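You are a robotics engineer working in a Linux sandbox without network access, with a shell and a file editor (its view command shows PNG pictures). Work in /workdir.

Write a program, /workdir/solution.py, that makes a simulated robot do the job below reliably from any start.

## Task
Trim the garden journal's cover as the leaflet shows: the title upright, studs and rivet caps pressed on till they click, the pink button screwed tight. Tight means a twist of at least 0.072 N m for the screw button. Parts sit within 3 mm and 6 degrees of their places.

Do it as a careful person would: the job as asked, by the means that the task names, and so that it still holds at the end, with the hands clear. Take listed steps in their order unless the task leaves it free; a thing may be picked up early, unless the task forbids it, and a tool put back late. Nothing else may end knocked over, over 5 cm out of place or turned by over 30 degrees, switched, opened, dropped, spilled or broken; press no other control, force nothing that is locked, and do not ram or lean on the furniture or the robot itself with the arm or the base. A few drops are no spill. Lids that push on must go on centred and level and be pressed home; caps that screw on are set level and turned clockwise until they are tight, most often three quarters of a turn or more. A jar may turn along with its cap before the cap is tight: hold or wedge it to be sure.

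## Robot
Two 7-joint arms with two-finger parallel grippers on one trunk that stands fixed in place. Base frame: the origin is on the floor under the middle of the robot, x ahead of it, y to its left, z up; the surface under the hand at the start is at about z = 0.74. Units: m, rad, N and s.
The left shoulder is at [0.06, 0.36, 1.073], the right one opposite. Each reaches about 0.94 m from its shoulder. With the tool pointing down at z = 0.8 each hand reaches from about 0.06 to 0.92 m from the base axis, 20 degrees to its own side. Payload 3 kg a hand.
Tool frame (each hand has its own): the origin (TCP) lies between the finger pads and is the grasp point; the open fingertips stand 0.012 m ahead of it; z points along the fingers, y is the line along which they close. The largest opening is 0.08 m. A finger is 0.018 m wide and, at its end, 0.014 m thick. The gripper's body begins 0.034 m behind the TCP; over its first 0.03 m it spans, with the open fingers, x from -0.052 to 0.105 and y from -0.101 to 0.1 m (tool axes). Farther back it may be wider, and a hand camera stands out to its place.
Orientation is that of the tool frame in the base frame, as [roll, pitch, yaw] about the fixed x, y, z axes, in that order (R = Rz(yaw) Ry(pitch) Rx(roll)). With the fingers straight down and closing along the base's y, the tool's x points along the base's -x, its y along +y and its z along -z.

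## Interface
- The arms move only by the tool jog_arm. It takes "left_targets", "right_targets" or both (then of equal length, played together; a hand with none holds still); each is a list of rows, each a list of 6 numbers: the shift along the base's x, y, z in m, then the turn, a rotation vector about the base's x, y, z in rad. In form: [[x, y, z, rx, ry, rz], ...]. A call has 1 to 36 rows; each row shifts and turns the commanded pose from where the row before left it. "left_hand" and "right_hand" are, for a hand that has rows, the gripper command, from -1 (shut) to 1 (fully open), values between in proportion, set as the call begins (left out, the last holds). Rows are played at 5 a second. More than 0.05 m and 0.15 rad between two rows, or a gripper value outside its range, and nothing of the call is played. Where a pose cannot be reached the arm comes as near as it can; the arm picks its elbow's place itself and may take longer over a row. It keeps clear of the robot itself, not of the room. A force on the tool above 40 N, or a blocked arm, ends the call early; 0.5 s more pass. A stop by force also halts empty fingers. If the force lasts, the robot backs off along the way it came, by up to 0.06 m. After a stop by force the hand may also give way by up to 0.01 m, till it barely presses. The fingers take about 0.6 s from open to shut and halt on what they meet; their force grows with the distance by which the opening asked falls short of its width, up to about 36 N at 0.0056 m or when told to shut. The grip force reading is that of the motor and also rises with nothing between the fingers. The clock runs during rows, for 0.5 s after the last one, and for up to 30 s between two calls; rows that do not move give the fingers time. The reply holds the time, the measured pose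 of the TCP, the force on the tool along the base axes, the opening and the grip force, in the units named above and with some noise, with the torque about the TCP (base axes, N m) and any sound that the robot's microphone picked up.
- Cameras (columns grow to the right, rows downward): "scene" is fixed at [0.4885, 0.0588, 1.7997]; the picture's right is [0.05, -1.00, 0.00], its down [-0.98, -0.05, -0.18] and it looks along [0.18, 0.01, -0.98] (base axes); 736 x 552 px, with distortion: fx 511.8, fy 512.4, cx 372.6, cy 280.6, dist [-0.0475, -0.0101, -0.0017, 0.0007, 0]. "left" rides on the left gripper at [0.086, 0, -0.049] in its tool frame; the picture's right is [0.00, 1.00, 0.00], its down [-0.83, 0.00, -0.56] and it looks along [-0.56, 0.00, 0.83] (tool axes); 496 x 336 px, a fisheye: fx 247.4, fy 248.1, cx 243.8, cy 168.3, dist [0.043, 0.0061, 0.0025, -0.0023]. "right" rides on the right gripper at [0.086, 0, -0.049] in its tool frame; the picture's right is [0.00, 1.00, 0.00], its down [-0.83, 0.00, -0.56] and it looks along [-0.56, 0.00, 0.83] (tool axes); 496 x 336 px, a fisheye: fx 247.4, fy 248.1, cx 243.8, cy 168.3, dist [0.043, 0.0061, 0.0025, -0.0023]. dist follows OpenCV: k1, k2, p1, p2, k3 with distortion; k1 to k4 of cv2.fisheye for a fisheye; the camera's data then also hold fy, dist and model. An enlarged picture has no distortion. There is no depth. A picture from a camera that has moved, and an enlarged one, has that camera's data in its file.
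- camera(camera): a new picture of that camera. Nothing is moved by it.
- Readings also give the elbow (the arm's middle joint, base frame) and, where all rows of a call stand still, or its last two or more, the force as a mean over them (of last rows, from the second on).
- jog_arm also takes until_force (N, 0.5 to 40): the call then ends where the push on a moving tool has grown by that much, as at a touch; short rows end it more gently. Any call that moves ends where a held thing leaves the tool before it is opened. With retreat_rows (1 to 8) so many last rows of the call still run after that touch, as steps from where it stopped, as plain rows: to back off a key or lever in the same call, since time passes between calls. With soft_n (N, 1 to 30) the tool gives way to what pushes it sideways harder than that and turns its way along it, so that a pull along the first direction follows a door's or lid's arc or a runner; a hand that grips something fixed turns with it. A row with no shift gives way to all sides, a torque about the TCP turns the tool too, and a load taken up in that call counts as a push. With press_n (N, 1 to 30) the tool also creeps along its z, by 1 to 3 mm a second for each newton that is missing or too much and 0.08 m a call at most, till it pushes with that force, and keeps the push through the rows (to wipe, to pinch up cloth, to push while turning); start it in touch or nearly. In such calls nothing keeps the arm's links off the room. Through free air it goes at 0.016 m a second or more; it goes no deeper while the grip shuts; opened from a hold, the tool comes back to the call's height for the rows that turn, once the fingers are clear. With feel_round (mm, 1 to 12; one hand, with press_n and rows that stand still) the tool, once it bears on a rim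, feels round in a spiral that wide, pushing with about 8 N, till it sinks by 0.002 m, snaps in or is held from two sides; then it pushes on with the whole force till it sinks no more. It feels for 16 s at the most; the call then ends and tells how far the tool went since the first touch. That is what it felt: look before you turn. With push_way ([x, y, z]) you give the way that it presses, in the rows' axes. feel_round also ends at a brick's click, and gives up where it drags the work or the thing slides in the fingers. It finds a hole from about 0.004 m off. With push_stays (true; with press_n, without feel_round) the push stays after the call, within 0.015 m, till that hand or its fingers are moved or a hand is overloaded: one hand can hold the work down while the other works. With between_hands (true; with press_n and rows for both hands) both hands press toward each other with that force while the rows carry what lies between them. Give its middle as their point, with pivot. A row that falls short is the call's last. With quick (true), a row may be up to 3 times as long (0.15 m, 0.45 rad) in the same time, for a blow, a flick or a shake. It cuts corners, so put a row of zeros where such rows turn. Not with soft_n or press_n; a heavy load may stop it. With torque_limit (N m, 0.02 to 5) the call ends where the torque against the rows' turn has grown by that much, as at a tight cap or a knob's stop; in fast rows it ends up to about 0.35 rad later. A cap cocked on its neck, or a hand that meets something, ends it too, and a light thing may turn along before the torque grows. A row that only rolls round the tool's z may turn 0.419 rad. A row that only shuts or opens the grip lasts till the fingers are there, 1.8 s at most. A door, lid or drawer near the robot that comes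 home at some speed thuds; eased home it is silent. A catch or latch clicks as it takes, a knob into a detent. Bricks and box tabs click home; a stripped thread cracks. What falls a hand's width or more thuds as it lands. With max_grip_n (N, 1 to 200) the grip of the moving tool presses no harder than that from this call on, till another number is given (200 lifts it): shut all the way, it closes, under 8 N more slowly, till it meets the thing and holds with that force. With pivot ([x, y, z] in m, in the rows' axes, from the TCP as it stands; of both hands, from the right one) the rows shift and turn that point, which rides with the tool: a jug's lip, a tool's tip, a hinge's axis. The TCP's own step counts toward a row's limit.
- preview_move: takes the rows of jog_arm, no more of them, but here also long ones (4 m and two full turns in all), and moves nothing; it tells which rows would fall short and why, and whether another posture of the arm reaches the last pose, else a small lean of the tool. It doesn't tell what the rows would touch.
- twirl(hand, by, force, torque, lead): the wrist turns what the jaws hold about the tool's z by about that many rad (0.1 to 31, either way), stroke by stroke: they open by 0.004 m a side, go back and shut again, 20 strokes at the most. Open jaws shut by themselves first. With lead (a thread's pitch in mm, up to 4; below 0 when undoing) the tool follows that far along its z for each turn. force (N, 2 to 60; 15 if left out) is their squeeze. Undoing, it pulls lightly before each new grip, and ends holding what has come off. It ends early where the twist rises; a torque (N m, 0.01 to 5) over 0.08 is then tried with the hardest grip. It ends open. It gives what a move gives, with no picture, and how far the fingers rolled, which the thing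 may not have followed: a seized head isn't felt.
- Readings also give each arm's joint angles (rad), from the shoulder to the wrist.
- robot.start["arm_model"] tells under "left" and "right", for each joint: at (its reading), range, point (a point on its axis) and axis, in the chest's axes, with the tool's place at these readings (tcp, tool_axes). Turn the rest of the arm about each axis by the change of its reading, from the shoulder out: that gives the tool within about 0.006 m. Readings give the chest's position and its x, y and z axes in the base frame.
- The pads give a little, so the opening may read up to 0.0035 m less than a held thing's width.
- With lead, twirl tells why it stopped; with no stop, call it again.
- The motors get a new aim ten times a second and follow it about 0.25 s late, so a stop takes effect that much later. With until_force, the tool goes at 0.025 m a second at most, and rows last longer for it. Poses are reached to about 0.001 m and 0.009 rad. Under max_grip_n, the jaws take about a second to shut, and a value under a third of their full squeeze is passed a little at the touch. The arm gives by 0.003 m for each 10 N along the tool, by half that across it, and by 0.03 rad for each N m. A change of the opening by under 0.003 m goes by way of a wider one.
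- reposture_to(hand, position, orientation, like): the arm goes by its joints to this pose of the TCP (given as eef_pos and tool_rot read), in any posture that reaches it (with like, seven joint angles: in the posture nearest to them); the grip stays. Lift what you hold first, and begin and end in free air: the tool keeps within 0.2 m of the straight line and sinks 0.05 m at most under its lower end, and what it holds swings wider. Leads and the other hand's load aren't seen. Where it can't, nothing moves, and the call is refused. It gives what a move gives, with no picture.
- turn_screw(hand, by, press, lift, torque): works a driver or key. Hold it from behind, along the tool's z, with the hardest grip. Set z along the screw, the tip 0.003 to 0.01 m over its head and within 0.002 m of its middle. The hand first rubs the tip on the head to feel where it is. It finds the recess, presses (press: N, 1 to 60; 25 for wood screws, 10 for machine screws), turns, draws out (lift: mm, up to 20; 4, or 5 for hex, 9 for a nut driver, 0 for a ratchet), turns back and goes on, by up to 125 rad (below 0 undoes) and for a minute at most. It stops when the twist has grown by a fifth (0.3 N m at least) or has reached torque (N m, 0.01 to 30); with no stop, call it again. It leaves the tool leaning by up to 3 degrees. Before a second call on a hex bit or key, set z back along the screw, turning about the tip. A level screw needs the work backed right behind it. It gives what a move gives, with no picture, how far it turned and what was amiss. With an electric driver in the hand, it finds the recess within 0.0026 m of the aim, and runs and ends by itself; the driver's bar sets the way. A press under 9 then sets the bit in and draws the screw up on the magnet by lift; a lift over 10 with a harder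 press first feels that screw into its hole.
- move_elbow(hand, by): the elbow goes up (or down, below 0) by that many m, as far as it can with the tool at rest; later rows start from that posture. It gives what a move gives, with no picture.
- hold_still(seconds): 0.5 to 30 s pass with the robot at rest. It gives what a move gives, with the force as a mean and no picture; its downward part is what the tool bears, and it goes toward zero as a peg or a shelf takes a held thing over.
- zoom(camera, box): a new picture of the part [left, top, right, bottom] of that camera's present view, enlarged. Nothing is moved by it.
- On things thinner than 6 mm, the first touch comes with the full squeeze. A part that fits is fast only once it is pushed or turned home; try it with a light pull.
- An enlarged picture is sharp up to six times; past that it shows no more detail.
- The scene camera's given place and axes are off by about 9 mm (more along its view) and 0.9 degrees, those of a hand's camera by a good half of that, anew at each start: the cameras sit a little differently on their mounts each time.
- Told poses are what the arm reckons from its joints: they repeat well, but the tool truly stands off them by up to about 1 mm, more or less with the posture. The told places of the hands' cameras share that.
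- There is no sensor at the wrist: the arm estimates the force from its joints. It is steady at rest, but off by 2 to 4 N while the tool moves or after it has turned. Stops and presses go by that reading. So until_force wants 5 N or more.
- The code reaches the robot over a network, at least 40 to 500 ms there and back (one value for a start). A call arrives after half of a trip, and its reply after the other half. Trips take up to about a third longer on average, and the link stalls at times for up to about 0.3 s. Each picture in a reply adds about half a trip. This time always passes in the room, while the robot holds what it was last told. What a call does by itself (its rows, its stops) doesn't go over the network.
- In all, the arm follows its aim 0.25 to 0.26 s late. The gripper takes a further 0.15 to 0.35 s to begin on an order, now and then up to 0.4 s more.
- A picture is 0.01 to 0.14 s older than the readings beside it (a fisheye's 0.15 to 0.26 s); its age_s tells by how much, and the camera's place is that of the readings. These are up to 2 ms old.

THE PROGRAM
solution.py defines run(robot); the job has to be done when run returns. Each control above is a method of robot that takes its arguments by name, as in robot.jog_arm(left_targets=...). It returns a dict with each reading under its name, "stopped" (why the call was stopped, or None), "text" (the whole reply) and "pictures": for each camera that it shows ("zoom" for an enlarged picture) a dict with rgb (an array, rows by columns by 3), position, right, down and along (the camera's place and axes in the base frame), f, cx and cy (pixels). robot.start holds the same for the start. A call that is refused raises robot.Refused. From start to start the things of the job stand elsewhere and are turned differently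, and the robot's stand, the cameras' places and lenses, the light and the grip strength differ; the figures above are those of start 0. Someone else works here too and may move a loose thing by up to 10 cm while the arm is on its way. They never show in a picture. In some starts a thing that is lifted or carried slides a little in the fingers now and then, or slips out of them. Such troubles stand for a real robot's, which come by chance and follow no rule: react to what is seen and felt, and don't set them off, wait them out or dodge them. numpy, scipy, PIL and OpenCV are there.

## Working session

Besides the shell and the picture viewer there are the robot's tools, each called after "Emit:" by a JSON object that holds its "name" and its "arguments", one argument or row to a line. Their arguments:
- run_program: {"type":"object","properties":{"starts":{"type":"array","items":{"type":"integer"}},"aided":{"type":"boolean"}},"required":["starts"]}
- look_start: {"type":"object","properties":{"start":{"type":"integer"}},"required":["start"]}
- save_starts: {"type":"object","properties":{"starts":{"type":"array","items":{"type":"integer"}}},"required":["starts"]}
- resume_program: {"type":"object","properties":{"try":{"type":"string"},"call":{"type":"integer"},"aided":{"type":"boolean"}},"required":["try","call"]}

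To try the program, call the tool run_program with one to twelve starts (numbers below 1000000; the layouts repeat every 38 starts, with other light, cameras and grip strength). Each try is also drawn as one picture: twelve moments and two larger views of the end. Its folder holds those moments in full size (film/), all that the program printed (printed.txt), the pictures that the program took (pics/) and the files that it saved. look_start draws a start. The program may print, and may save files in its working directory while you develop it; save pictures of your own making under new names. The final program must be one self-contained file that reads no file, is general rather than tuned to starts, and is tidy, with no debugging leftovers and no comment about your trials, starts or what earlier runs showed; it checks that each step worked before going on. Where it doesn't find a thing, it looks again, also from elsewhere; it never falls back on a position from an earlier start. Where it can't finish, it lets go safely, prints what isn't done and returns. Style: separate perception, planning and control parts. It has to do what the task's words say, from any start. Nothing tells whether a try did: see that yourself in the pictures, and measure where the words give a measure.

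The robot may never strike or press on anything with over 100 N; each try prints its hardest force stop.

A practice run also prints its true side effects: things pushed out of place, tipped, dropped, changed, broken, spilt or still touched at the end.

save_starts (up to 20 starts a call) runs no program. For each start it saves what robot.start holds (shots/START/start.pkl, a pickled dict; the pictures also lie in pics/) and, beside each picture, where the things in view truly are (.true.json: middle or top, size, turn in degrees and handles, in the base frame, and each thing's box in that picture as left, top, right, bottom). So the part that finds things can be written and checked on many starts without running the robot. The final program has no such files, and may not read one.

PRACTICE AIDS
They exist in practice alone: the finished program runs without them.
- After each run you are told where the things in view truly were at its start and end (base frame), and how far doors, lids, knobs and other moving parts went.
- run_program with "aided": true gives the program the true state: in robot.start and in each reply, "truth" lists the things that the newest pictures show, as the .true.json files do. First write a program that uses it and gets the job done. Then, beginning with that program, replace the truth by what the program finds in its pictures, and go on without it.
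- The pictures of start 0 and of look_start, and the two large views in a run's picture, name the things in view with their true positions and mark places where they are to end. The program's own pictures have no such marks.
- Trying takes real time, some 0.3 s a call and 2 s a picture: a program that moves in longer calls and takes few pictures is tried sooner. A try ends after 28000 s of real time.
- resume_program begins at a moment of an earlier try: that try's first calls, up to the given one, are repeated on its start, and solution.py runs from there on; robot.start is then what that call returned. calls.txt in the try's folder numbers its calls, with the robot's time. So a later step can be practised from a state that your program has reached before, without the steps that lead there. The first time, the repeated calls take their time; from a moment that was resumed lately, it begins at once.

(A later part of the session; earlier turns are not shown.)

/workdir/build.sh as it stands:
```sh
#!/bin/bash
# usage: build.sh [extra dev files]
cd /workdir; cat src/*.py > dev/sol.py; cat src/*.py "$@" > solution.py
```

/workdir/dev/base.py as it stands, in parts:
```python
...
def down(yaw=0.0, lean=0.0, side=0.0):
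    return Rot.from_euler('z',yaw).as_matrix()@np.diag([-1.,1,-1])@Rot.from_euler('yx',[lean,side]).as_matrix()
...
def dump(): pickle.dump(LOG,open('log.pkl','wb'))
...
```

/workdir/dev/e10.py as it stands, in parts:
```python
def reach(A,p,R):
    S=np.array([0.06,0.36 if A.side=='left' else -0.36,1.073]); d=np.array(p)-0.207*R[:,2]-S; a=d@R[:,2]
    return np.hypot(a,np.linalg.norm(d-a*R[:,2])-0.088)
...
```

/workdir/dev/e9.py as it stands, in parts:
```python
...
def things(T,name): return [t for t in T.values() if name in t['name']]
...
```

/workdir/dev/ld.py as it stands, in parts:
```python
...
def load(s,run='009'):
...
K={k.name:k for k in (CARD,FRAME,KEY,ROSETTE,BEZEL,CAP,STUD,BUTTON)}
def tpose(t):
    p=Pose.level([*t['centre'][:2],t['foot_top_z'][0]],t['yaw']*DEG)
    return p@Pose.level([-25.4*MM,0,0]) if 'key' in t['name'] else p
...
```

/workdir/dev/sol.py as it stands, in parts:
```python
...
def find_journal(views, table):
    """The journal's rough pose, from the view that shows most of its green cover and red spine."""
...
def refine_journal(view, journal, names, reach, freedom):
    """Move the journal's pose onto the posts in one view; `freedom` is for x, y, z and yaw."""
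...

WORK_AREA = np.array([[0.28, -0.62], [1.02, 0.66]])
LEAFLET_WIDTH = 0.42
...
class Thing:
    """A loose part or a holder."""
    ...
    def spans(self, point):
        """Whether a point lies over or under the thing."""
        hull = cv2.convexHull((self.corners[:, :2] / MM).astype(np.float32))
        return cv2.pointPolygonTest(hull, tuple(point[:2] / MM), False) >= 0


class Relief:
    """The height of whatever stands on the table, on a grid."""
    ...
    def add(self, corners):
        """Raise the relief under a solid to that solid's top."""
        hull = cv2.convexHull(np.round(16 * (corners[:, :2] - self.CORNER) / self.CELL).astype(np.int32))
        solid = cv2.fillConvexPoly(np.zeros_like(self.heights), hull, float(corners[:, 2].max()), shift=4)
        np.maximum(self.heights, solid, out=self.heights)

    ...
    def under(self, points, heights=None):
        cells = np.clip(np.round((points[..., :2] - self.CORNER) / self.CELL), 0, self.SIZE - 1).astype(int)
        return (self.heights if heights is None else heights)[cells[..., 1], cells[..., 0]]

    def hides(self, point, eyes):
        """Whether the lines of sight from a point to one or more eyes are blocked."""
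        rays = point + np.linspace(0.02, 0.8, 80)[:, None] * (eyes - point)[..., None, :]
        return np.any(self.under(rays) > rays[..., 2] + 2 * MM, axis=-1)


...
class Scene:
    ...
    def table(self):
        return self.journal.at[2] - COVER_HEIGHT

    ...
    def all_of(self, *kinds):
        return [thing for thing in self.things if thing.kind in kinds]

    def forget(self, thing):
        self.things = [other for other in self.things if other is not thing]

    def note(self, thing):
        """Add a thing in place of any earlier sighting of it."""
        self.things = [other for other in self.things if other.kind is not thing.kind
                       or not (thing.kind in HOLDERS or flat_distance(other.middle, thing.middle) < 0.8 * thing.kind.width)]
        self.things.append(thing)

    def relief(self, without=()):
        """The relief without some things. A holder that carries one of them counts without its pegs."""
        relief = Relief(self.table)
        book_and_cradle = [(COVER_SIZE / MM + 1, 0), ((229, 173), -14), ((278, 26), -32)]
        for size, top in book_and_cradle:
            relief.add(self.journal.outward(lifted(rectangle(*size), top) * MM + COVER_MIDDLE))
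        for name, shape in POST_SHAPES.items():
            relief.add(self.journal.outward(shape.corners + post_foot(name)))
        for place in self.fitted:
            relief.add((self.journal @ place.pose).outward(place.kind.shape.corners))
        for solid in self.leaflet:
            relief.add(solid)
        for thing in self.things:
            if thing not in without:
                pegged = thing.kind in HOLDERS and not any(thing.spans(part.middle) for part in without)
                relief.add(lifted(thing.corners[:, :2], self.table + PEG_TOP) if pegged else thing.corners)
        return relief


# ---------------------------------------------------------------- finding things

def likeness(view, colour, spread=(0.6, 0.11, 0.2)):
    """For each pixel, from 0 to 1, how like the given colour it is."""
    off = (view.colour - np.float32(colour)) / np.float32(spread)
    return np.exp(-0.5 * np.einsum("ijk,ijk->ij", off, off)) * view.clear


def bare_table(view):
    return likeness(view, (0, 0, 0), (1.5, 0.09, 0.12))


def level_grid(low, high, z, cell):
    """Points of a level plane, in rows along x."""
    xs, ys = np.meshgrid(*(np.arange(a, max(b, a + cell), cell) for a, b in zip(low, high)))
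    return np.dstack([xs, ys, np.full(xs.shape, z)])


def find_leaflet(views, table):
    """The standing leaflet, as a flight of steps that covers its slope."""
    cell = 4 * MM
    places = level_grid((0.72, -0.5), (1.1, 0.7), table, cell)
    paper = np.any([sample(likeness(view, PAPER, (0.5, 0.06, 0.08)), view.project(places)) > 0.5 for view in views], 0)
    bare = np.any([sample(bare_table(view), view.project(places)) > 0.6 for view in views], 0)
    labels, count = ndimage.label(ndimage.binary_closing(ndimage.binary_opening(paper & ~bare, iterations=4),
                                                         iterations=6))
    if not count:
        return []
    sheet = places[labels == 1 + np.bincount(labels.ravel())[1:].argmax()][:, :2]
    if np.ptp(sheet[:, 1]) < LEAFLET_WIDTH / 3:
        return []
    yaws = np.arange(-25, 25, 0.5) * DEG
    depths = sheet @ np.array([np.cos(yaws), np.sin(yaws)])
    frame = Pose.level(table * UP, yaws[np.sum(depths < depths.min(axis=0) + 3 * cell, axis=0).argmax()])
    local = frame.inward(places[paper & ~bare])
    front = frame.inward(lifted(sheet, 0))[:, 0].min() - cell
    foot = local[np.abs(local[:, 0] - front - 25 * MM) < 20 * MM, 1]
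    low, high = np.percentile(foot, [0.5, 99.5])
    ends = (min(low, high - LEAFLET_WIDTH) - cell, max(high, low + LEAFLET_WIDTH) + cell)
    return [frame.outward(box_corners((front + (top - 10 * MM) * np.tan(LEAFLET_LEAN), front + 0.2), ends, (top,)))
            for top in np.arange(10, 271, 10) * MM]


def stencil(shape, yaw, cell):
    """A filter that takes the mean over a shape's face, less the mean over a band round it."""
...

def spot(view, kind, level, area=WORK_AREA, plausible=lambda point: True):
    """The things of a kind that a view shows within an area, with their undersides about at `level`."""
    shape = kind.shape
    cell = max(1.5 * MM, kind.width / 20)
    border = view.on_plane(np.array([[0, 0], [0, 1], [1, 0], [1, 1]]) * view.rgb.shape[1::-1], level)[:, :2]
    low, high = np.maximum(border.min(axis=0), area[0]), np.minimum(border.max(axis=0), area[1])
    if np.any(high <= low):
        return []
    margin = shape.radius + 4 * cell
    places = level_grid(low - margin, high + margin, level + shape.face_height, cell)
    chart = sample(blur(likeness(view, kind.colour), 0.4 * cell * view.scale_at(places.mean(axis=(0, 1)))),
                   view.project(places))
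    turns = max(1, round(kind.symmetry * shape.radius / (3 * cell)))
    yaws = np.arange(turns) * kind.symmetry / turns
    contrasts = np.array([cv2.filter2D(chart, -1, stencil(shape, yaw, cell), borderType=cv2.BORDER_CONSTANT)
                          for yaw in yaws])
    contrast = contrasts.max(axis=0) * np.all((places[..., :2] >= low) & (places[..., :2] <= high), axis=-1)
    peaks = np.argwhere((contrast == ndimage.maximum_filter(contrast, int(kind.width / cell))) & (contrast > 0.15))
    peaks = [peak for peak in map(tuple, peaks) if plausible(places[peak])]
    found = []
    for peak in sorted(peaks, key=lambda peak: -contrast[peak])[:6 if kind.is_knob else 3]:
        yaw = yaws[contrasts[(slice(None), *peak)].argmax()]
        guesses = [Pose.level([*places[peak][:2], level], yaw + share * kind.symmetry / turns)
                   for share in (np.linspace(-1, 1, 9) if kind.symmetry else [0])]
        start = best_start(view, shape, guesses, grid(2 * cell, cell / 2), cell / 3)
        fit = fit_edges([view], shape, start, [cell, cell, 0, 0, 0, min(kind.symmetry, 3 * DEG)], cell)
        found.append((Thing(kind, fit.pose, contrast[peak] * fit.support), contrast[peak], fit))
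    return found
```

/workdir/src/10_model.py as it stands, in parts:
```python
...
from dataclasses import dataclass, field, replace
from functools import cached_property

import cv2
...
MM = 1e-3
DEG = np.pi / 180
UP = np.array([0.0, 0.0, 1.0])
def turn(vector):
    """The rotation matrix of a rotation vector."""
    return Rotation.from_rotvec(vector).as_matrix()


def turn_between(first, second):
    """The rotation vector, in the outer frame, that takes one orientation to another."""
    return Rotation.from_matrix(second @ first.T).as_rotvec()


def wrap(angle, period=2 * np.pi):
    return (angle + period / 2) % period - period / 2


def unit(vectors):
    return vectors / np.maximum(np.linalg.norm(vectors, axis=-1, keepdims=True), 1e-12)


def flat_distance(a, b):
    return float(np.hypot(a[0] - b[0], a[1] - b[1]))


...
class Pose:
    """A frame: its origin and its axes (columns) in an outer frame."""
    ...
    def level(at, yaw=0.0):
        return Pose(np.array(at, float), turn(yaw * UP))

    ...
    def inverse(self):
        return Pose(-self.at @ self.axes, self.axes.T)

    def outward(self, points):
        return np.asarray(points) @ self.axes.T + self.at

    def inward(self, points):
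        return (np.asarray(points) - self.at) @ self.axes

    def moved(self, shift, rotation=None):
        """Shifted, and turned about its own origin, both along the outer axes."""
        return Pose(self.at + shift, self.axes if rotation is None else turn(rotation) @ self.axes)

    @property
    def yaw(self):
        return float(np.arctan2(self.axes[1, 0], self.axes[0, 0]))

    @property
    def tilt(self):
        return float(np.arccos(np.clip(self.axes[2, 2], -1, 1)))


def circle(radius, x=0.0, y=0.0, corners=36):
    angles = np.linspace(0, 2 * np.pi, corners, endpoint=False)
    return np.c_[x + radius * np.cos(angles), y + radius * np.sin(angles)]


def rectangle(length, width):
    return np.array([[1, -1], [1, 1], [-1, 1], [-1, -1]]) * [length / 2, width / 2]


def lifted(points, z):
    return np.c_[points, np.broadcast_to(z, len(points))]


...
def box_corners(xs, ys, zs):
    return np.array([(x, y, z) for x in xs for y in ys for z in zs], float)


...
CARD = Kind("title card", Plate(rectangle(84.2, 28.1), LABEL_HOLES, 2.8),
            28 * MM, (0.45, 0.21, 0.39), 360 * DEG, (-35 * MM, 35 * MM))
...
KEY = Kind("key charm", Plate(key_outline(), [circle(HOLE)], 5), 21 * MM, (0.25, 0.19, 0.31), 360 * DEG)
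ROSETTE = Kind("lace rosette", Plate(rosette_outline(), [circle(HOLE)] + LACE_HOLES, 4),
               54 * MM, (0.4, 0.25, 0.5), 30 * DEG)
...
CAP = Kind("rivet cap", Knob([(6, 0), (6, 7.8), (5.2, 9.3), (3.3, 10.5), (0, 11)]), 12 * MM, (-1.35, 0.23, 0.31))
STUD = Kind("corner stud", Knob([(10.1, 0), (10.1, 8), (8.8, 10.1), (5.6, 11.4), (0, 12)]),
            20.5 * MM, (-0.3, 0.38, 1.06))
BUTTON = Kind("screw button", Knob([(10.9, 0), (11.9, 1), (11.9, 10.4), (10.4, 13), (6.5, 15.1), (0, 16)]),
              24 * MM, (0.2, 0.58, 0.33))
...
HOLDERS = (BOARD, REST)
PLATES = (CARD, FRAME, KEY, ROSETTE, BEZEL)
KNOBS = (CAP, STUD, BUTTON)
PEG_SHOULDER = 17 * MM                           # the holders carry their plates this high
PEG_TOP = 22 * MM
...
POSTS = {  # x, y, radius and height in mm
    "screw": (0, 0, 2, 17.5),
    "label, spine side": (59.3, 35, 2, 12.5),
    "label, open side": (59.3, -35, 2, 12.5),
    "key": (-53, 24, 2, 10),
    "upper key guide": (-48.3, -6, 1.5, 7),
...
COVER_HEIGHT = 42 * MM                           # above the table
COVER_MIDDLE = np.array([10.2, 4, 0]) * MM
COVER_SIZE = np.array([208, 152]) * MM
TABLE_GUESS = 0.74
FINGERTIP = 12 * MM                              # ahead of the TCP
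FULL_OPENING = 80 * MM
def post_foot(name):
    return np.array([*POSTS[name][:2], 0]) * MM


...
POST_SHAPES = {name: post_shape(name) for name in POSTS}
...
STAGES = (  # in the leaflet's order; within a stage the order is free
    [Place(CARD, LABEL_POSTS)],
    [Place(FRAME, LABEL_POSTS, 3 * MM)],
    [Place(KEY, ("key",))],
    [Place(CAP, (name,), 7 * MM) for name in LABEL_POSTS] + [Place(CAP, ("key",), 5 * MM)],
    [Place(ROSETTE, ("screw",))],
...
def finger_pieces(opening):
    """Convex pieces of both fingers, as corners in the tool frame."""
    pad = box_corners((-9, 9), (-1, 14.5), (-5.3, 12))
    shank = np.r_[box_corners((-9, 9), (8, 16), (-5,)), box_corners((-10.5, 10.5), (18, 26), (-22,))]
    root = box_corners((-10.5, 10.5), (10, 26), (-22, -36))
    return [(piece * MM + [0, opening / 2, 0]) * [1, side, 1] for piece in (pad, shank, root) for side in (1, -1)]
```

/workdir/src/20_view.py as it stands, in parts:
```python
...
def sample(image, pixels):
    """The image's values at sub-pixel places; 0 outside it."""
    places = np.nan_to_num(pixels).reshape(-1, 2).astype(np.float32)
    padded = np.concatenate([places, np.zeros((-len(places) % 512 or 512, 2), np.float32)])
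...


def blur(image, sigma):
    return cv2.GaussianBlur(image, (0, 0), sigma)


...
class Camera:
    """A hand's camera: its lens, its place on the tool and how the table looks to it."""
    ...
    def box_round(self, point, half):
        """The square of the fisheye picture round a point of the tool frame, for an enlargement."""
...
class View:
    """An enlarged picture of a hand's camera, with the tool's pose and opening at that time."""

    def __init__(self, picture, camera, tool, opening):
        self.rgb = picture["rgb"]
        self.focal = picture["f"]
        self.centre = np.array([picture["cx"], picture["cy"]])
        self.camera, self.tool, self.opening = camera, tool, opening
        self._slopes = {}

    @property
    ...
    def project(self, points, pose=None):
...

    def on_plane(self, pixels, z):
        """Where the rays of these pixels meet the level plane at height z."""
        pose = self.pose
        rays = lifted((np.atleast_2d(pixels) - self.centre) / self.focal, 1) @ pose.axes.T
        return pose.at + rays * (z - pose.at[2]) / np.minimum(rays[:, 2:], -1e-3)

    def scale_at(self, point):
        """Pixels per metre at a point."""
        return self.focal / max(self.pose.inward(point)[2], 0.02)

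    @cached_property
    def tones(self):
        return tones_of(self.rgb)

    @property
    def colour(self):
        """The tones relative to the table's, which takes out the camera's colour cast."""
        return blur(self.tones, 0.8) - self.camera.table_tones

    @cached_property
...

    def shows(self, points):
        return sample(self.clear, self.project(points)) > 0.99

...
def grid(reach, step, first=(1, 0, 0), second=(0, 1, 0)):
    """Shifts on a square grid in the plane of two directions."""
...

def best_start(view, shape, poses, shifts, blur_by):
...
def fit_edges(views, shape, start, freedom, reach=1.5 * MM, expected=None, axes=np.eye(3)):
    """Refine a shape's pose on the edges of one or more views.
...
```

View /workdir/v/m.png

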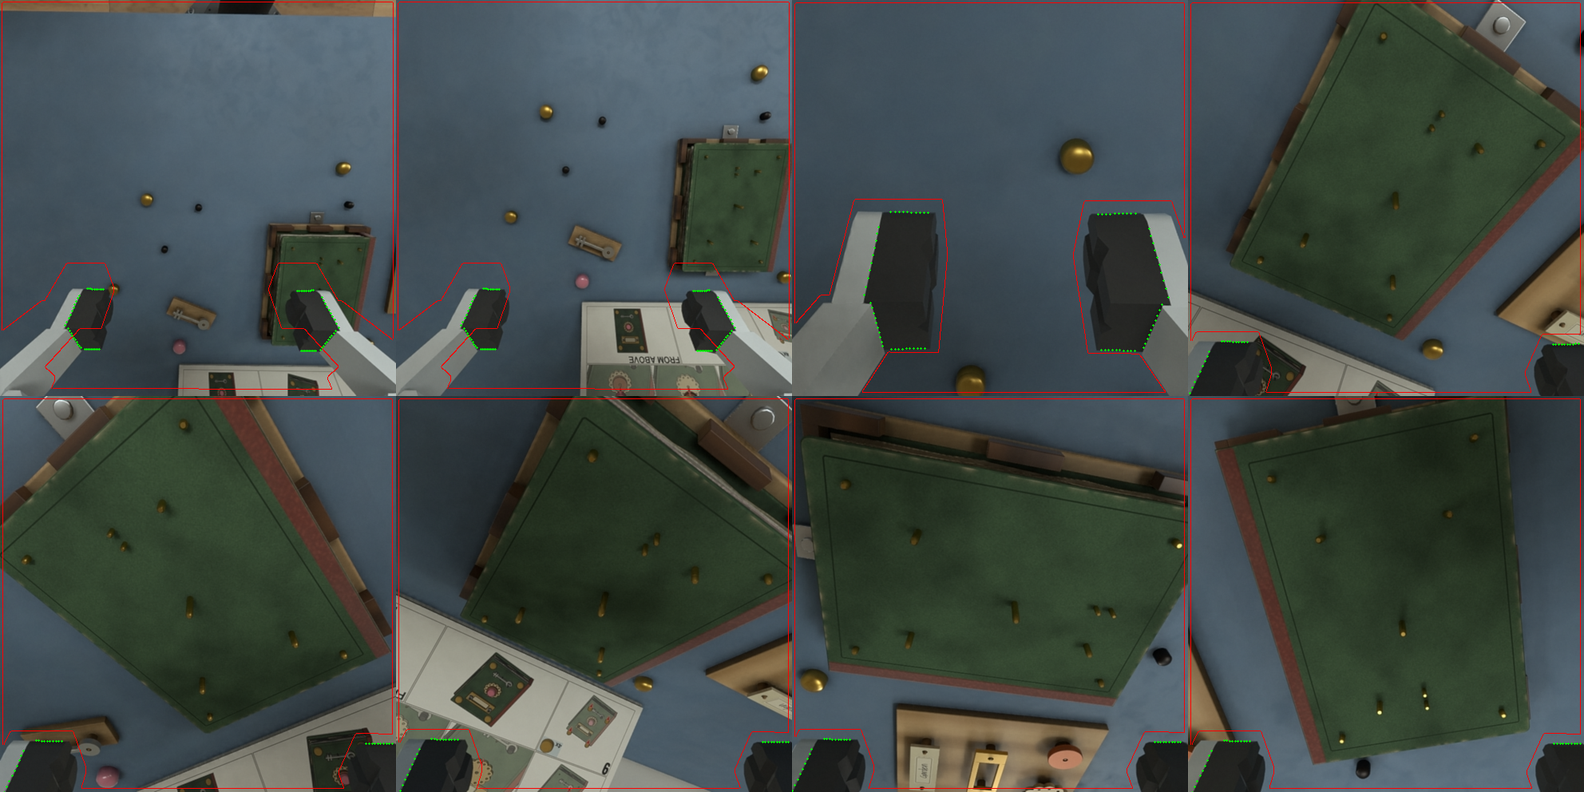

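```bash
cd /workdir && ls runs/010_start14/pics | wc -l; ls runs/010_start14/pics | tail -3; df -h . | tail -1; du -sh runs; free -g | head -2
python3 - <<'E'
p='src/20_view.py'; s=open(p).read()
old=s[s.index("    @cached_property\n    def clear(self):"):s.index("    def shows(self")]
new='''    @property
    def clear(self):
        """1 where the picture shows the room, 0 where the hand or its load is in the way."""
        if self.camera.mount not in self._clear:
            hidden = np.zeros(self.rgb.shape[:2], np.uint8)
            body = box_corners((-28, 28), (-102, 102), (-33, -60)) * MM
            for piece in [*finger_pieces(self.opening), body, *self.load]:
                corners = self.project(piece, self.camera.mount)
                cv2.fillConvexPoly(hidden, cv2.convexHull(np.round(corners).astype(np.int32)), 1)
            hidden[[0, -1]] = hidden[:, [0, -1]] = 1
            margin = 2 * int(1.5 + self.focal / 250) + 1
            self._clear = {self.camera.mount: 1 - cv2.dilate(hidden, np.ones((margin, margin))).astype(np.float32)}
        return self._clear[self.camera.mount]

'''
s=s.replace(old,new).replace("def __init__(self, picture, camera, tool, opening):","def __init__(self, picture, camera, tool, opening, load=()):").replace('''        self.camera, self.tool, self.opening = camera, tool, opening
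        self._slopes = {}
''','''        self.camera, self.tool, self.opening, self.load = camera, tool, opening, load
        self._clear, self._slopes = {}, {}
''')
open(p,'w').write(s)

p='src/10_model.py'; s=open(p).read()
s=s.replace("from functools import cached_property\n","from functools import cached_property, lru_cache\nfrom itertools import islice, product\n")
open(p,'w').write(s)

p='src/24_scene.py'; s=open(p).read()
a=s.index("    def note(self, thing):"); b=s.index("# ---------------------------------------------------------------- finding things")
s=s[:a]+'''    def note(self, thing):
        """Add a thing in place of any earlier sighting of it."""
        same_within = 0.8 * thing.kind.width if thing.kind in (CAP, STUD) else np.inf
        for other in self.all_of(thing.kind):
            if flat_distance(other.middle, thing.middle) < same_within:
                self.forget(other)
        self.things.append(thing)

    def relief(self, things=None, pick=None, place=None):
        """The relief with the given things or all, less the part to be picked and the posts to be used."""
        relief = Relief(self.table)
        book_and_cradle = [(COVER_SIZE / MM + 1, 0), ((229, 173), -14), ((278, 26), -32)]
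        for size, top in book_and_cradle:
            relief.add(self.journal.outward(lifted(rectangle(*size), top) * MM + COVER_MIDDLE))
        for name in set(POSTS) - set(place.posts if place else ()):
            relief.add(self.journal.outward(POST_SHAPES[name].corners + post_foot(name)))
        for done in self.fitted:
            relief.add((self.journal @ done.pose).outward(done.kind.shape.corners))
        for solid in self.leaflet:
            relief.add(solid)
        for thing in self.things if things is None else things:
            if thing.kind in HOLDERS and not (pick and thing.spans(pick.middle)):
                relief.add(lifted(thing.corners[:, :2], self.table + PEG_TOP))
            elif thing is not pick:
                relief.add(thing.corners)
        return relief

    def scan(self, views, kind, heights=None):
        """Note the things of a kind that the views show, at their usual height above the table or near these."""
        slack = 0 if heights is None else 4 * MM
        relief = self.relief([holder for holder in self.all_of(*HOLDERS) if holder.kind is not kind])
        taken = [(self.journal @ place.pose).at for place in self.fitted if place.kind is kind]
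        found = [thing for height in heights or [PEG_SHOULDER if kind in PLATES else 0] for view in views
                 for thing in spot(view, kind, self.table + height, slack, relief)
                 if all(flat_distance(thing.middle, at) > 0.7 * kind.width for at in taken)]
        for thing in sorted(found, key=lambda thing: thing.score):
            self.note(thing)
        return [thing for thing in found if thing in self.things]


'''+s[b:]
a=s.index("    local = frame.inward(places[paper & ~bare])"); b=s.index("    ends = (min(low")
s=s[:a]+'''    local = frame.inward(lifted(sheet, 0))
    front = local[:, 0].min() - cell
    low, high = np.percentile(local[local[:, 0] < front + 30 * MM, 1], [0, 100])
'''+s[b:]
s=s[:s.index("def spot(view")]+'''def spot(view, kind, level, slack, relief):
    """The things of a kind that a view shows with their undersides at `level`, where the relief bears that out."""
    shape = kind.shape
    cell = max(1.5 * MM, kind.width / 20)
    bearing = np.abs(relief.heights - level) < 11 * MM
    ground = relief.CORNER + relief.CELL * np.argwhere(bearing)[:, ::-1]
    if not len(ground):
        return []
    border = view.on_plane(np.array([[0, 0], [0, 1], [1, 0], [1, 1]]) * view.rgb.shape[1::-1], level)[:, :2]
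    low = np.max([area.min(axis=0) for area in (WORK_AREA, ground, border)], axis=0)
    high = np.min([area.max(axis=0) for area in (WORK_AREA, ground, border)], axis=0)
    if np.any(high <= low):
        return []
    margin = shape.radius + 4 * cell
    places = level_grid(low - margin, high + margin, level + shape.face_height, cell)
    chart = sample(blur(likeness(view, kind.colour), 0.4 * cell * view.scale_at(places.mean(axis=(0, 1)))),
                   view.project(places))
    turns = max(1, round(kind.symmetry * shape.radius / (4 * cell)))
    yaws = np.arange(turns) * kind.symmetry / turns
    contrasts = np.dstack([cv2.filter2D(chart, -1, stencil(shape, yaw, cell), borderType=cv2.BORDER_CONSTANT)
                           for yaw in yaws])
    contrast = contrasts.max(axis=-1) * np.all((places[..., :2] >= low) & (places[..., :2] <= high), axis=-1)
    peaks = np.argwhere((contrast == ndimage.maximum_filter(contrast, int(kind.width / cell))) & (contrast > 0.25))
    peaks = [peak for peak in map(tuple, peaks)
             if relief.under(places[peak], bearing) and not relief.hides(places[peak], view.pose.at)]
    found = []
    for peak in sorted(peaks, key=lambda peak: -contrast[peak])[:8 if kind.is_knob else 3]:
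        guesses = [Pose.level([*places[peak][:2], level], yaws[contrasts[peak].argmax()] + share * kind.symmetry / turns)
                   for share in (np.linspace(-1, 1, 9) if kind.symmetry else [0])]
        start = best_start(view, shape, guesses, grid(2 * cell, cell / 2), cell / 3)
        tilt = slack / shape.radius
        fit = fit_edges([view], shape, start, [cell + slack, cell + slack, slack, tilt, tilt, 3 * DEG], cell + slack / 2)
        if fit.in_view > 0.6 and fit.support > (0.7 if kind.is_knob else 0.55):
            found.append(Thing(kind, fit.pose, contrast[peak] * fit.support))
    return found


# ---------------------------------------------------------------- measuring a part closely

def title_ink(view, pose):
    """How much ink a card has along the baseline of its title, and at the height of the tall letters."""
    strips = [box_corners(np.arange(-14, 14, 0.2), side * np.arange(2.6, 4.3, 0.4), (3,)) * MM for side in (-1, 1)]
    lightness = [sample(view.tones, view.project(pose.outward(strip)))[:, 0] for strip in strips]
    return [np.percentile(strip, 75) - strip.mean() for strip in lightness]


def about_middle(kind, pose, rotation):
    """A part's pose, turned about its middle by a rotation vector of the outer frame."""
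    middle = Pose.level(kind.middle)
    return (pose @ middle).moved(0, rotation) @ middle.inverse()


def attitudes(kind, pose):
    """The poses that a part seen from afar may really have, the likeliest first."""
    if kind.is_knob:
        upright = Pose.level(pose.outward(kind.middle) - kind.middle)
        tipped = [np.zeros(3), (0, np.pi, 0), *lifted(circle(np.pi / 2, corners=12), 0)]
        return [about_middle(kind, upright, rotation) for rotation in tipped]
    if kind is KEY:
        return [pose, pose @ Pose.level([53 * MM, 0, 0], np.pi)]
    return [pose]


def measure(views, thing, slack):
    """Fit a part on close views from different sides. `slack` is the doubt about its height."""
    kind = thing.kind
    freedom = [3 * MM + slack, 3 * MM + slack, slack, *[slack / kind.shape.radius / 2] * 2, 5 * DEG]
    best = None
    for guess in attitudes(kind, thing.pose):
        guess = best_start(views[0], kind.shape, [guess], grid(3 * MM, 0.5 * MM), 0.4 * MM)
        sight = unit(guess.at - views[0].pose.at)
        guess = best_start(views[-1], kind.shape, [guess], np.linspace(-3, 3, 25)[:, None] * slack * sight, 0.4 * MM)
        fit = fit_edges(views, kind.shape, guess, freedom)
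        if best is None or fit.support > best.support + 0.03:
            best = fit
    if best.support < 0.5 or best.in_view < 0.4:
        return None
    if kind is CARD:
        baseline, top = title_ink(views[0], best.pose)
        if top > baseline:
            return Thing(kind, best.pose @ Pose.level(np.zeros(3), np.pi), best.support)
    return Thing(kind, best.pose, best.support)


def measure_in_hand(view, kind, held):
    """A held part's pose in the tool frame, or None. It may have slid down, turned or dipped since `held`."""
    expected = view.tool @ held
    closing = view.tool.axes[:, 1]
    across = unit(np.cross(closing, UP))
    spins = np.arange(-15, 16, 3) * DEG if kind in (KEY, ROSETTE) else [0]
    dips = [0] if kind.is_knob else np.arange(-15, 16, 3) * DEG
    guesses = [about_middle(kind, expected, spin * expected.axes[:, 2] + dip * closing)
               for spin, dip in product(spins, dips)]
    shifts = np.array([down * -UP + aside * across for down, aside in product(np.arange(-1.5, 7, 0.5), range(-3, 4))])
    start = best_start(view, kind.shape, guesses, shifts * MM, 0.4 * MM)
    loose = 1 if kind.is_knob else 4
    fit = fit_edges([view], kind.shape, start, [0.4 * MM * loose, 0.2 * MM, 2 * MM, DEG, 2 * DEG * loose, 8 * DEG],
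                    MM, expected, np.c_[across, np.cross(UP, across), UP])
    return view.tool.inverse() @ fit.pose if fit.support > 0.45 else None
'''
s=s.replace('''        """Whether the lines of sight from a point to one or more eyes are blocked."""
        rays = point + np.linspace(0.02, 0.8, 80)[:, None] * (eyes - point)[..., None, :]
        return np.any(self.under(rays) > rays[..., 2] + 2 * MM, axis=-1)''','''        """Whether something blocks the line of sight from an eye to a point."""
        ray = np.linspace(point, eye, 100)
        return np.any(self.under(ray) > np.maximum(ray[:, 2], self.under(point)) + 2 * MM)''').replace("def hides(self, point, eyes)","def hides(self, point, eye)").replace("[[0.28, -0.62]","[[0.32, -0.62]")
open(p,'w').write(s)
E
cat > src/30_plan.py <<'E'


# ======================================================================================
# Planning
# ======================================================================================

DOWN = np.diag([-1.0, 1.0, -1.0])                # fingers down, camera on the robot's side
PAD_MIDDLE = np.array([0, 0, 3.5]) * MM
PAD_HALF_WIDTH = 9 * MM
FINGER_GAP = 0.7 * MM                            # the least room under the fingertips
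CARRY_HEIGHT = 56 * MM                           # of the TCP above the cover
THREADED = 4.5 * MM                              # a plate is let go at least this far down its post
RELAY_COST = 4.0                                 # in the units of Reach.cost: 1 is like 10 degrees of lean


def tool_axes(yaw, lean=0.0, roll=0.0):
    """A positive lean, about the line of closing, raises the camera."""
    return turn(yaw * UP) @ DOWN @ Rotation.from_euler("YX", [lean, roll]).as_matrix()


def tilt_of(axes):
    """The level rotation vector that takes a downward tool to the tool's direction."""
    return unit(np.array([axes[1, 2], -axes[0, 2], 0])) * np.arccos(np.clip(-axes[2, 2], -1, 1))


@lru_cache(maxsize=64)
def hand_points(opening):
    """Points of the fingers, and of the rest of the hand, in the tool frame."""
    def filled(step, *spans):
        return box_corners(*(np.linspace(a, b, 2 + int(abs(b - a) / step)) for a, b in spans)) * MM

    finger = np.r_[filled(4, (-9, 9), (0, 14), (-5, 12)), filled(6, (-10, 10), (14, 21), (-14, -22)),
                   filled(6, (-11, 11), (14, 26), (-22, -34))] + [0, opening / 2, 0]
    body = np.r_[filled(13, (-24, 24), (-102, 102), (-34, -45)), filled(13, (-32, 32), (-102, 102), (-45, -57)),
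                 filled(13, (-52, -30), (-17, 17), (-45, -80)), filled(13, (30, 110), (-15, 15), (-47, -82)),
                 np.concatenate([lifted(circle(52, corners=20), z) for z in range(-250, -100, 20)]) * MM]
    return np.r_[finger, finger * [1, -1, 1]], body


def headroom(tool, opening, relief):
    """How far the hand could sink before it meets the relief."""
    fingers, body = (tool.outward(points) for points in hand_points(round(opening, 3)))
    return min(np.min(fingers[:, 2] - relief.under(fingers, relief.near)),
               np.min(body[:, 2] - relief.under(body, relief.wide)))


class Reach:
    """Which poses one arm's tool can take, and how comfortably."""
    FULL_STRETCH = 0.7175                        # from shoulder to wrist
    WRIST_TO_TOOL, WRIST_OFFSET = 0.207, 0.088
    TWIST_RANGE = 2.75                           # of the last joint, either way
    CROSSING = 0.24                              # how far the hand may go to the other arm's side

    def __init__(self, shoulder):
        self.shoulder = np.array(shoulder)
        self.side = np.sign(shoulder[1])

    def heading(self, point):
        return float(np.arctan2(point[1] - self.shoulder[1], point[0] - self.shoulder[0]))

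    def easy_yaw(self, point):
        """The tool's yaw with the last joint in the middle of its range."""
        return self.heading(point) - 0.79 * self.side

    def yaw(self, tool):
        """The tool's yaw, within half a turn of the easy one."""
        raw = Pose(tool.at, turn(-tilt_of(tool.axes)) @ tool.axes @ DOWN).yaw
        return self.easy_yaw(tool.at) + wrap(raw - self.easy_yaw(tool.at))

    def stretch(self, tool):
        way = tool.at - self.WRIST_TO_TOOL * tool.axes[:, 2] - self.shoulder
        along = way @ tool.axes[:, 2]
        return float(np.hypot(along, np.sqrt(way @ way - along ** 2) - self.WRIST_OFFSET))

    def cost(self, tool):
        """0 for an easy pose, more for an awkward one, infinite for one that the arm cannot take."""
        stretch = self.stretch(tool)
        if not 0.26 < stretch < self.FULL_STRETCH or self.side * tool.at[1] < -self.CROSSING:
            return np.inf
        twist = abs(self.yaw(tool) - self.easy_yaw(tool.at))
        if twist > self.TWIST_RANGE:
            return np.inf
        return max(0, stretch - 0.69) / 0.015 + 0.1 * twist ** 2 + 3 * max(0, -self.side * tool.at[1])

    def drawn_in(self, tool, relief, opening=FULL_OPENING):
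        """The nearest pose toward the shoulder, or above it, that is within reach and in free air."""
        inward = unit((self.shoulder - tool.at) * [1, 1, 0])
        for _ in range(100):
            if self.stretch(tool) > self.FULL_STRETCH:
                tool = tool.moved(4 * MM * inward)
            elif headroom(tool, opening, relief) < 6 * MM:
                tool = tool.moved(3 * MM * (inward + UP))
            else:
                break
        return tool

    def path(self, start, goal, relief, opening):
        """Poses from one pose in free air to another, with the last joint kept in its range."""
        ends = np.array([[*pose.at, *tilt_of(pose.axes), self.yaw(pose)] for pose in (start, goal)])
        change = ends[1] - ends[0]
        count = int(max(np.linalg.norm(change[:3]) / 0.035, np.linalg.norm(change[3:]) / 0.13)) + 1
        return [self.drawn_in(Pose(way[:3], turn(way[3:6]) @ tool_axes(way[6])), relief, opening)
                for way in np.linspace(*ends, count + 1)[1:-1]] + [goal]


# ---------------------------------------------------------------- where to look from

def viewpoint(reach, mount, point, relief, yaw, lean, distance):
    """A tool pose with the camera aimed at a point, as nearly as the arm's reach and the relief allow."""
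    axes = tool_axes(yaw, lean)
    return reach.drawn_in(Pose(point - axes @ mount.outward(distance * UP), axes), relief)


def close_viewpoints(reach, mount, point, relief, yaw, height):
    """Tool poses at about a height, and near a yaw, that see a point freely from different sides."""
    sights = []
    for lean, swing in product((0, 20 * DEG, 35 * DEG), (0, 50, -50, 100, -100, 150, -150, 200, -200, 250, -250)):
        if abs(yaw + swing * DEG - reach.easy_yaw(point)) > reach.TWIST_RANGE - 0.1:
            continue
        axes = tool_axes(yaw + swing * DEG, lean)
        distance = (point[2] - height - axes[2] @ mount.at) / (axes[2] @ mount.axes[:, 2])
        tool = viewpoint(reach, mount, point, relief, yaw + swing * DEG, lean, max(distance, 0.15))
        eye = tool @ mount
        sight = unit(point - eye.at)
        if (sight @ eye.axes[:, 2] > np.cos(18 * DEG) and not relief.hides(point - 8 * MM * UP, eye.at)
                and all(sight @ other < np.cos(18 * DEG) for other in sights)):
            sights.append(sight)
            yield tool


# ---------------------------------------------------------------- how to grip and where to let go

@dataclass
class Grip:
    """A pose at which the fingers close on a part, or open from it."""
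    cost: float
    tool: Pose
    opening: float


def cheapest(grips):
    return min((grip for grip in grips if grip and grip.cost < np.inf), key=lambda grip: grip.cost, default=None)


def grip_frame(part):
    """The part's pose; for a round one turned about its axis so that y is level and x points downhill."""
    if part.kind.symmetry:
        return part.pose
    if part.pose.tilt < 6 * DEG and part.kind.is_knob:
        return Pose.level(part.middle - part.kind.middle)
    axis = part.pose.axes[:, 2]
    return Pose(part.pose.at, turn(np.arctan2(axis[1], axis[0]) * UP) @ turn([0, part.pose.tilt, 0]))


def grips(reach, part, relief):
    """The best grip on a part for each way that it can lie in the hand, the cheapest first."""
    kind = part.kind
    point = part.pose.outward(UP * min(kind.shape.height / 2, 4.5 * MM))
    gap = 1.5 * MM if kind.is_knob else FINGER_GAP
    yaw_step = {0: 10, 30: 30}.get(round(kind.symmetry / DEG), 180)
    ways = {}
    for yaw, lean, roll in product(range(0, 360, yaw_step), range(-180, 180, 5), [0] if kind.is_knob else [0, -4, 4]):
        if abs(abs(lean) * DEG - part.pose.tilt) > 50 * DEG:
            continue
        axes = part.pose.axes @ tool_axes(yaw * DEG, lean * DEG, roll * DEG)
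        deepest = Pose(point + 2 * MM * UP - axes @ PAD_MIDDLE, axes)
        if axes[2, 2] > -np.cos(51 * DEG) or abs(axes[2, 1]) > 0.35 or reach.stretch(deepest) > 0.725:
            continue
        for play, crowding in ((14 * MM, 0), (6 * MM, 1)):
            room = min(headroom(deepest, kind.width + extra, relief) for extra in (0, play))
            tool = deepest.moved(max(0, gap - room) * UP)
            on_pad = tool.inward(point)
            hold = min(FINGERTIP - on_pad[2], PAD_HALF_WIDTH - abs(on_pad[0]))
            if hold > 0.2 * MM:
                cost = reach.cost(tool) + abs(lean) / 10 + abs(roll) / 3 + max(0, 5 - hold / MM) / 2 + crowding
                way = (lean, roll, yaw % (round(kind.symmetry / DEG) or 1))
                ways.setdefault(way, []).append(Grip(cost, tool, kind.width + play))
    return sorted(filter(None, map(cheapest, ways.values())), key=lambda grip: grip.cost)


def release(reach, kind, tool, relief, fall):
    """Letting go at a tool pose, or as little above it as the relief allows if that is less than `fall`."""
    cost = reach.cost(tool)
    if cost == np.inf:
        return None
    options = []
    for play, crowding in ((10 * MM, 0), (5 * MM, 0.7)):
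        short = max(0, FINGER_GAP - min(headroom(tool, kind.width + extra, relief) for extra in (0, play)))
        if short <= fall:
            options.append(Grip(cost + crowding + 0.2 * short / MM, tool.moved(short * UP), kind.width + play))
    return cheapest(options)


def placing(reach, place, held, journal, relief, near=None):
    """How to put a held part in its place. Of equal ways, the one nearest to the pose `near`."""
    kind = place.kind
    fall = 0.4 * MM if kind.is_knob else place.rise - THREADED
    options = []
    for spin in np.arange(0, 2 * np.pi - DEG, kind.symmetry or 10 * DEG):
        tool = journal @ place.pose @ Pose.level(np.zeros(3), spin) @ held.inverse()
        option = release(reach, kind, tool, relief, fall) if tool.axes[2, 2] < -np.cos(31 * DEG) else None
        if option and near:
            option.cost += abs(reach.yaw(tool) - reach.yaw(near)) / (30 * DEG)
        options.append(option)
    return cheapest(options)


def best_grip(reach, part, places, scene):
    """The grip that brings a part to one of its places most easily, directly or by way of the table."""
    reliefs = [scene.relief(pick=part, place=place) for place in places]
    best = None
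    for grip in grips(reach, part, scene.relief(pick=part)):
        if best and grip.cost >= best.cost:
            break
        held = grip.tool.inverse() @ part.pose
        direct = cheapest(placing(reach, place, held, scene.journal, relief) for place, relief in zip(places, reliefs))
        best = cheapest([best, replace(grip, cost=grip.cost + (direct.cost if direct else RELAY_COST))])
    return best


def free_spots(scene, kind, near):
    """Spots on the bare table that both arms reach, the roomiest and nearest first."""
    relief = scene.relief()
    room = cv2.distanceTransform((relief.heights < scene.table + MM).astype(np.uint8), cv2.DIST_L2, 5) * relief.CELL
    spots = level_grid((0.42, -0.16), (0.67, 0.17), scene.table, 0.02).reshape(-1, 3)
    spare = np.minimum(relief.under(spots, room) - kind.shape.radius, 75 * MM)
    return spots[np.argsort(np.linalg.norm(spots - near, axis=1) + np.abs(spots[:, 1]) - 10 * spare)]


def setting_down(reach, kind, held, spot_on_table, relief, yaw):
    """How to put a held part on the table as nearly upright, and as near to a yaw, as the hand can."""
    options = []
    for tool_yaw, lean in product(range(0, 360, 20), range(-30, 51, 5)):
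        turned = Pose(np.zeros(3), tool_axes(tool_yaw * DEG, lean * DEG))
        part = Thing(kind, turned @ held)
        tool = turned.moved(spot_on_table - [*part.middle[:2], part.corners[:, 2].min()])
        option = release(reach, kind, tool, relief, 10 * MM)
        if option:
            option.cost += part.pose.tilt / DEG + (2 * abs(wrap(part.pose.yaw - yaw, kind.symmetry or 1e-6)))
        options.append(option)
    return cheapest(options)
E
cat > src/40_control.py <<'E'


# ======================================================================================
# Control
# ======================================================================================

STILL = [0.0] * 6
TOUCH = 7.0                                      # N: the push that ends a guarded move


class Setback(Exception):
    """A step did not go as planned."""


class Arm:
    """One arm with its gripper and camera."""

    def __init__(self, robot, side):
        self.robot, self.side = robot, side
        self.clicks = 0
        self.take(robot.start)
        self.camera = Camera(robot.start["pictures"][side], self.tool)
        chest = Pose(np.array(robot.start["chest position"]), np.transpose(robot.start["chest axes"]))
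        self.reach = Reach(chest.outward(robot.start["arm_model"][side]["point"][0]))

    def take(self, reply):
        """Keep the readings of a reply, and count the clicks that it reports."""
        if f"{self.side}_eef_pos" in reply:
            self.tool = Pose(np.array(reply[f"{self.side}_eef_pos"]),
                             Rotation.from_euler("xyz", reply[f"{self.side}_tool_rot"]).as_matrix())
            self.opening = reply[f"{self.side}_opening"]
        sounds = [line for line in (reply.get("text") or "").splitlines() if line.startswith("heard")]
        self.clicks += any("snap" in line or "click" in line for line in sounds)
        return reply

    def jog(self, rows, opening=None, **options):
        """Play rows. Returns why the motion ended early, or None."""
        if opening is not None:
            options[f"{self.side}_hand"] = float(np.clip(2 * opening / FULL_OPENING - 1, -1, 1))
        for first in range(0, len(rows), 36):
            options[f"{self.side}_targets"] = [[float(value) for value in row] for row in rows[first:first + 36]]
            stopped = self.take(self.robot.jog_arm(**options))["stopped"]
            if stopped:
                return stopped
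        return None

    def follow(self, poses, stride=45 * MM, **options):
        """Go through the poses in straight lines and come to rest. The arm's aim moves in whole mm."""
        rows, last = [], self.tool
        for pose in poses:
            shift, rotation = np.round(pose.at - last.at, 3), turn_between(last.axes, pose.axes)
            count = int(max(np.linalg.norm(shift) / stride, np.linalg.norm(rotation) / 0.145)) + 1
            rows += [np.r_[shift, rotation] / count] * count
            last = last.moved(shift, rotation)
        return self.jog(rows + [STILL] * 2, **options)

    def move(self, *poses, **options):
        """Go through free air."""
        stopped = self.follow(poses, **options)
        if stopped:
            raise Setback(stopped)

    def settle(self, goal):
        """Go to a nearby pose as exactly as the arm can."""
        for _ in range(3):
            if (np.abs(goal.at - self.tool.at).max() < 0.6 * MM
                    and np.linalg.norm(turn_between(self.tool.axes, goal.axes)) < 0.6 * DEG):
                return
            self.move(goal, stride=15 * MM)
        if np.linalg.norm(goal.at - self.tool.at) > 2 * MM:
            raise Setback("the arm does not reach the pose")

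    def feel_to(self, height, stride=3 * MM, force=TOUCH):
        """Go straight up or down to a height, or till the tool meets something. Returns the way left."""
        self.follow([self.tool.moved((height - self.tool.at[2]) * UP)], stride, until_force=force)
        return abs(self.tool.at[2] - height)

    def press(self, force, **options):
        """Push straight down."""
        return self.jog([STILL] * 8, press_n=force, push_way=[0, 0, -1], **options)

    def open(self, opening):
        self.jog([STILL] * 4, opening)

    def twirl(self, angle, torque):
        """Turn what stands between the fingers as a screw. Returns whether it reached the torque."""
        reply = self.take(self.robot.twirl(hand=self.side, by=angle, torque=torque, lead=float(np.copysign(0.7, angle))))
        return "rose to the torque" in (reply["stopped"] or "")

    def holds(self, kind):
        return abs(self.opening - (kind.width - MM)) < 3 * MM

    def look(self, point=None, radius=np.inf, load=()):
        """A view of what lies within a radius of a point, or the widest view that there is."""
        target = self.camera.mount.outward(UP) if point is None else self.tool.inward(point)
        box = self.camera.box_round(target, max(0.17, np.arctan2(radius, np.linalg.norm(target - self.camera.mount.at))))
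        reply = self.take(self.robot.zoom(camera=self.side, box=box))
        return View(reply["pictures"]["zoom"], self.camera, self.tool, self.opening, load)
E
cat > src/50_job.py <<'E'


# ======================================================================================
# The job
# ======================================================================================

TRIES_PER_PART = 8
PRESS = 20.0                                     # N, on caps and studs
TIGHT = 0.11                                     # N m, with a margin over the 0.072 that is asked for


class Job:
    def __init__(self, robot):
        self.robot = robot
        self.arms = [Arm(robot, "left"), Arm(robot, "right")]
        self.arm = None                          # the arm at work; the other one is parked
        self.scene = None
        self.journals = {}                       # the journal's pose as each arm reckons it
        self.load = None                         # the part in the hand, with its pose in the tool frame

    # ------------------------------------------------------------ getting about

    def relief(self):
        return self.scene.relief() if self.scene else Relief(TABLE_GUESS)

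    @property
    def carry_height(self):
        return (self.scene.table if self.scene else TABLE_GUESS) + COVER_HEIGHT + CARRY_HEIGHT

    def above(self, tool):
        return tool.moved(max(0, self.carry_height - tool.at[2]) * UP)

    def travel(self, goal, opening=None):
        """Rise to the carrying height and go through free air to a pose, or to that height above it."""
        arm, start = self.arm, self.above(self.arm.tool)
        path = arm.reach.path(start, self.above(goal), self.relief(), max(opening or 0, arm.opening))
        if opening is not None and start.at[2] > arm.tool.at[2] + 5 * MM:
            arm.move(start)
        arm.move(start, *path, opening=opening)

    def park(self):
        self.travel(Pose(self.arm.reach.shoulder + [0.32, 0.17 * self.arm.reach.side, -0.05], DOWN))

    def use(self, arm):
        if self.arm not in (arm, None):
            self.park()
        self.arm = arm
        if arm in self.journals:
            self.scene.journal = self.journals[arm]

    def overlook(self, point, swing=0.0, distance=0.33):
        """A wide view from well above a point."""
        arm = self.arm
        self.travel(viewpoint(arm.reach, arm.camera.mount, np.array(point), self.relief(),
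                              arm.reach.heading(point) + swing * arm.reach.side, 0.4, distance), FULL_OPENING)
        return arm.look()

    def close_views(self, thing, yaw):
        """Go to one viewpoint of a thing after another."""
        arm = self.arm
        for tool in islice(close_viewpoints(arm.reach, arm.camera.mount, thing.corners.mean(axis=0),
                                            self.scene.relief(pick=thing), yaw, self.carry_height), 3):
            self.travel(tool, FULL_OPENING)
            yield

    def look_at(self, thing):
        middle = (thing.corners.min(axis=0) + thing.corners.max(axis=0)) / 2
        return self.arm.look(middle, np.linalg.norm(thing.corners - middle, axis=1).max() + 12 * MM)

    # ------------------------------------------------------------ learning the table

    def survey(self):
        """Look over the table with both hands, calibrate their cameras and find everything."""
        views = []
        self.use(self.arms[1])
        for arm in self.arms:
            self.use(arm)
            side = arm.reach.side
            overviews = [self.overlook((x, 0.05 + side * y, TABLE_GUESS)) for x, y in ((0.55, 0.26), (0.76, 0.28), (0.72, 0))]
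            arm.camera.table_tones = np.median(np.concatenate([view.tones[view.clear > 0] for view in overviews]), axis=0)
            views += overviews + self.calibrate(overviews)
        self.scene.leaflet = find_leaflet(views, self.scene.table)
        for kind in (*HOLDERS, *PLATES, *KNOBS):
            self.scene.scan(views, kind)

    def calibrate(self, overviews):
        """Calibrate the working arm's camera. Returns the views of the journal that it took for that."""
        arm = self.arm
        for attempt in range(4):
            journal = self.scene.journal if self.journals else find_journal(overviews, TABLE_GUESS)
            if journal is None:
                overviews = [self.overlook((0.6 + 0.05 * attempt, y, TABLE_GUESS), -0.4 * attempt) for y in (0.3, 0.1, -0.1)]
                continue
            self.scene = Scene(journal, find_leaflet(overviews, TABLE_GUESS))
            views = []
            for swing, lean in ((-2.3, 0.3), (-1.2, 0.0), (1.1, 0.0), (0.0, 0.1)):
                yaw = arm.reach.heading(journal.at) + (swing + 0.15 * attempt) * arm.reach.side
                self.travel(viewpoint(arm.reach, arm.camera.mount, journal.at, self.relief(), yaw, lean, 0.21), FULL_OPENING)
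                views.append(arm.look(journal.outward(COVER_MIDDLE), 0.12))
            self.travel(arm.tool.moved([-0.15, 0.03 * attempt * arm.reach.side, 0]), 30 * MM)
            journal = calibrate(arm.look(arm.tool.outward(PAD_MIDDLE), 36 * MM), views, journal)
            if journal:
                self.journals[arm] = self.scene.journal = journal
                return views
        raise Setback(f"the {arm.side} camera does not find the journal's posts")

    def search(self, kind, near):
        """Look for a missing part, first where it was last known and then all over the table."""
        scene = self.scene
        spots = sorted(level_grid((0.45, -0.4), (0.86, 0.51), scene.table, 0.2).reshape(-1, 3),
                       key=lambda point: flat_distance(point, near))
        near = np.array([*np.clip(near[:2], (0.45, -0.5), (0.86, 0.5)), scene.table])
        for point, swing in [(near, 0), (near, -2.4), *product(spots, [0]), *product(spots, [-2.4])]:
            if self.arm.reach.side * point[1] < -0.1:
                self.use(next(arm for arm in self.arms if arm is not self.arm))
            view = self.overlook(point, swing, 0.27)
            for other in (*HOLDERS, *KNOBS):
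                scene.scan([view], other)
            if scene.scan([view], kind, (0, PEG_SHOULDER - 4 * MM, COVER_HEIGHT + 4 * MM)) or scene.all_of(kind):
                return

    def examine(self, part, yaw):
        """Look at a loose part closely and return it as it is now, or None if it is not there."""
        scene, kind = self.scene, part.kind
        views = []
        for _ in self.close_views(part, yaw):
            if not views:
                wide = self.arm.look()
                for other in set(KNOBS) - {kind}:
                    scene.scan([wide], other)
                scene.forget(part)
                height = part.middle[2] - kind.middle[2] - scene.table
                nearby = [thing for thing in scene.scan([wide], kind, [height])
                          if flat_distance(thing.middle, part.middle) < kind.shape.radius + 15 * MM]
                if not nearby:
                    continue
                part = min(nearby, key=lambda thing: flat_distance(thing.middle, part.middle))
            views.append(self.look_at(part))
            found = measure(views, part, 3 * MM) if len(views) > 1 else None
            if found:
                found.pose = grip_frame(found)
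                scene.note(found)
                return found
        scene.forget(part)
        return None

    # ------------------------------------------------------------ handling a part

    def pick(self, part, grip):
        arm, kind = self.arm, part.kind
        self.travel(grip.tool, grip.opening)
        arm.settle(grip.tool.moved((np.ptp(part.corners[:, 2]) + 10 * MM) * UP))
        if all(arm.feel_to(grip.tool.at[2], 5 * MM) > 1.2 * MM for _ in range(2)):
            raise Setback("the fingers met something beside the part")
        fit = fit_edges([self.look_at(part)], kind.shape, part.pose, [2 * MM, 2 * MM, 0.1 * MM, 0, 0, 2 * DEG])
        if fit.support < 0.35:
            raise Setback("the part is not between the fingers")
        arm.open(0)
        if not arm.holds(kind):
            arm.open(grip.opening)
            raise Setback("the fingers did not close on the part")
        held = arm.tool.inverse() @ fit.pose
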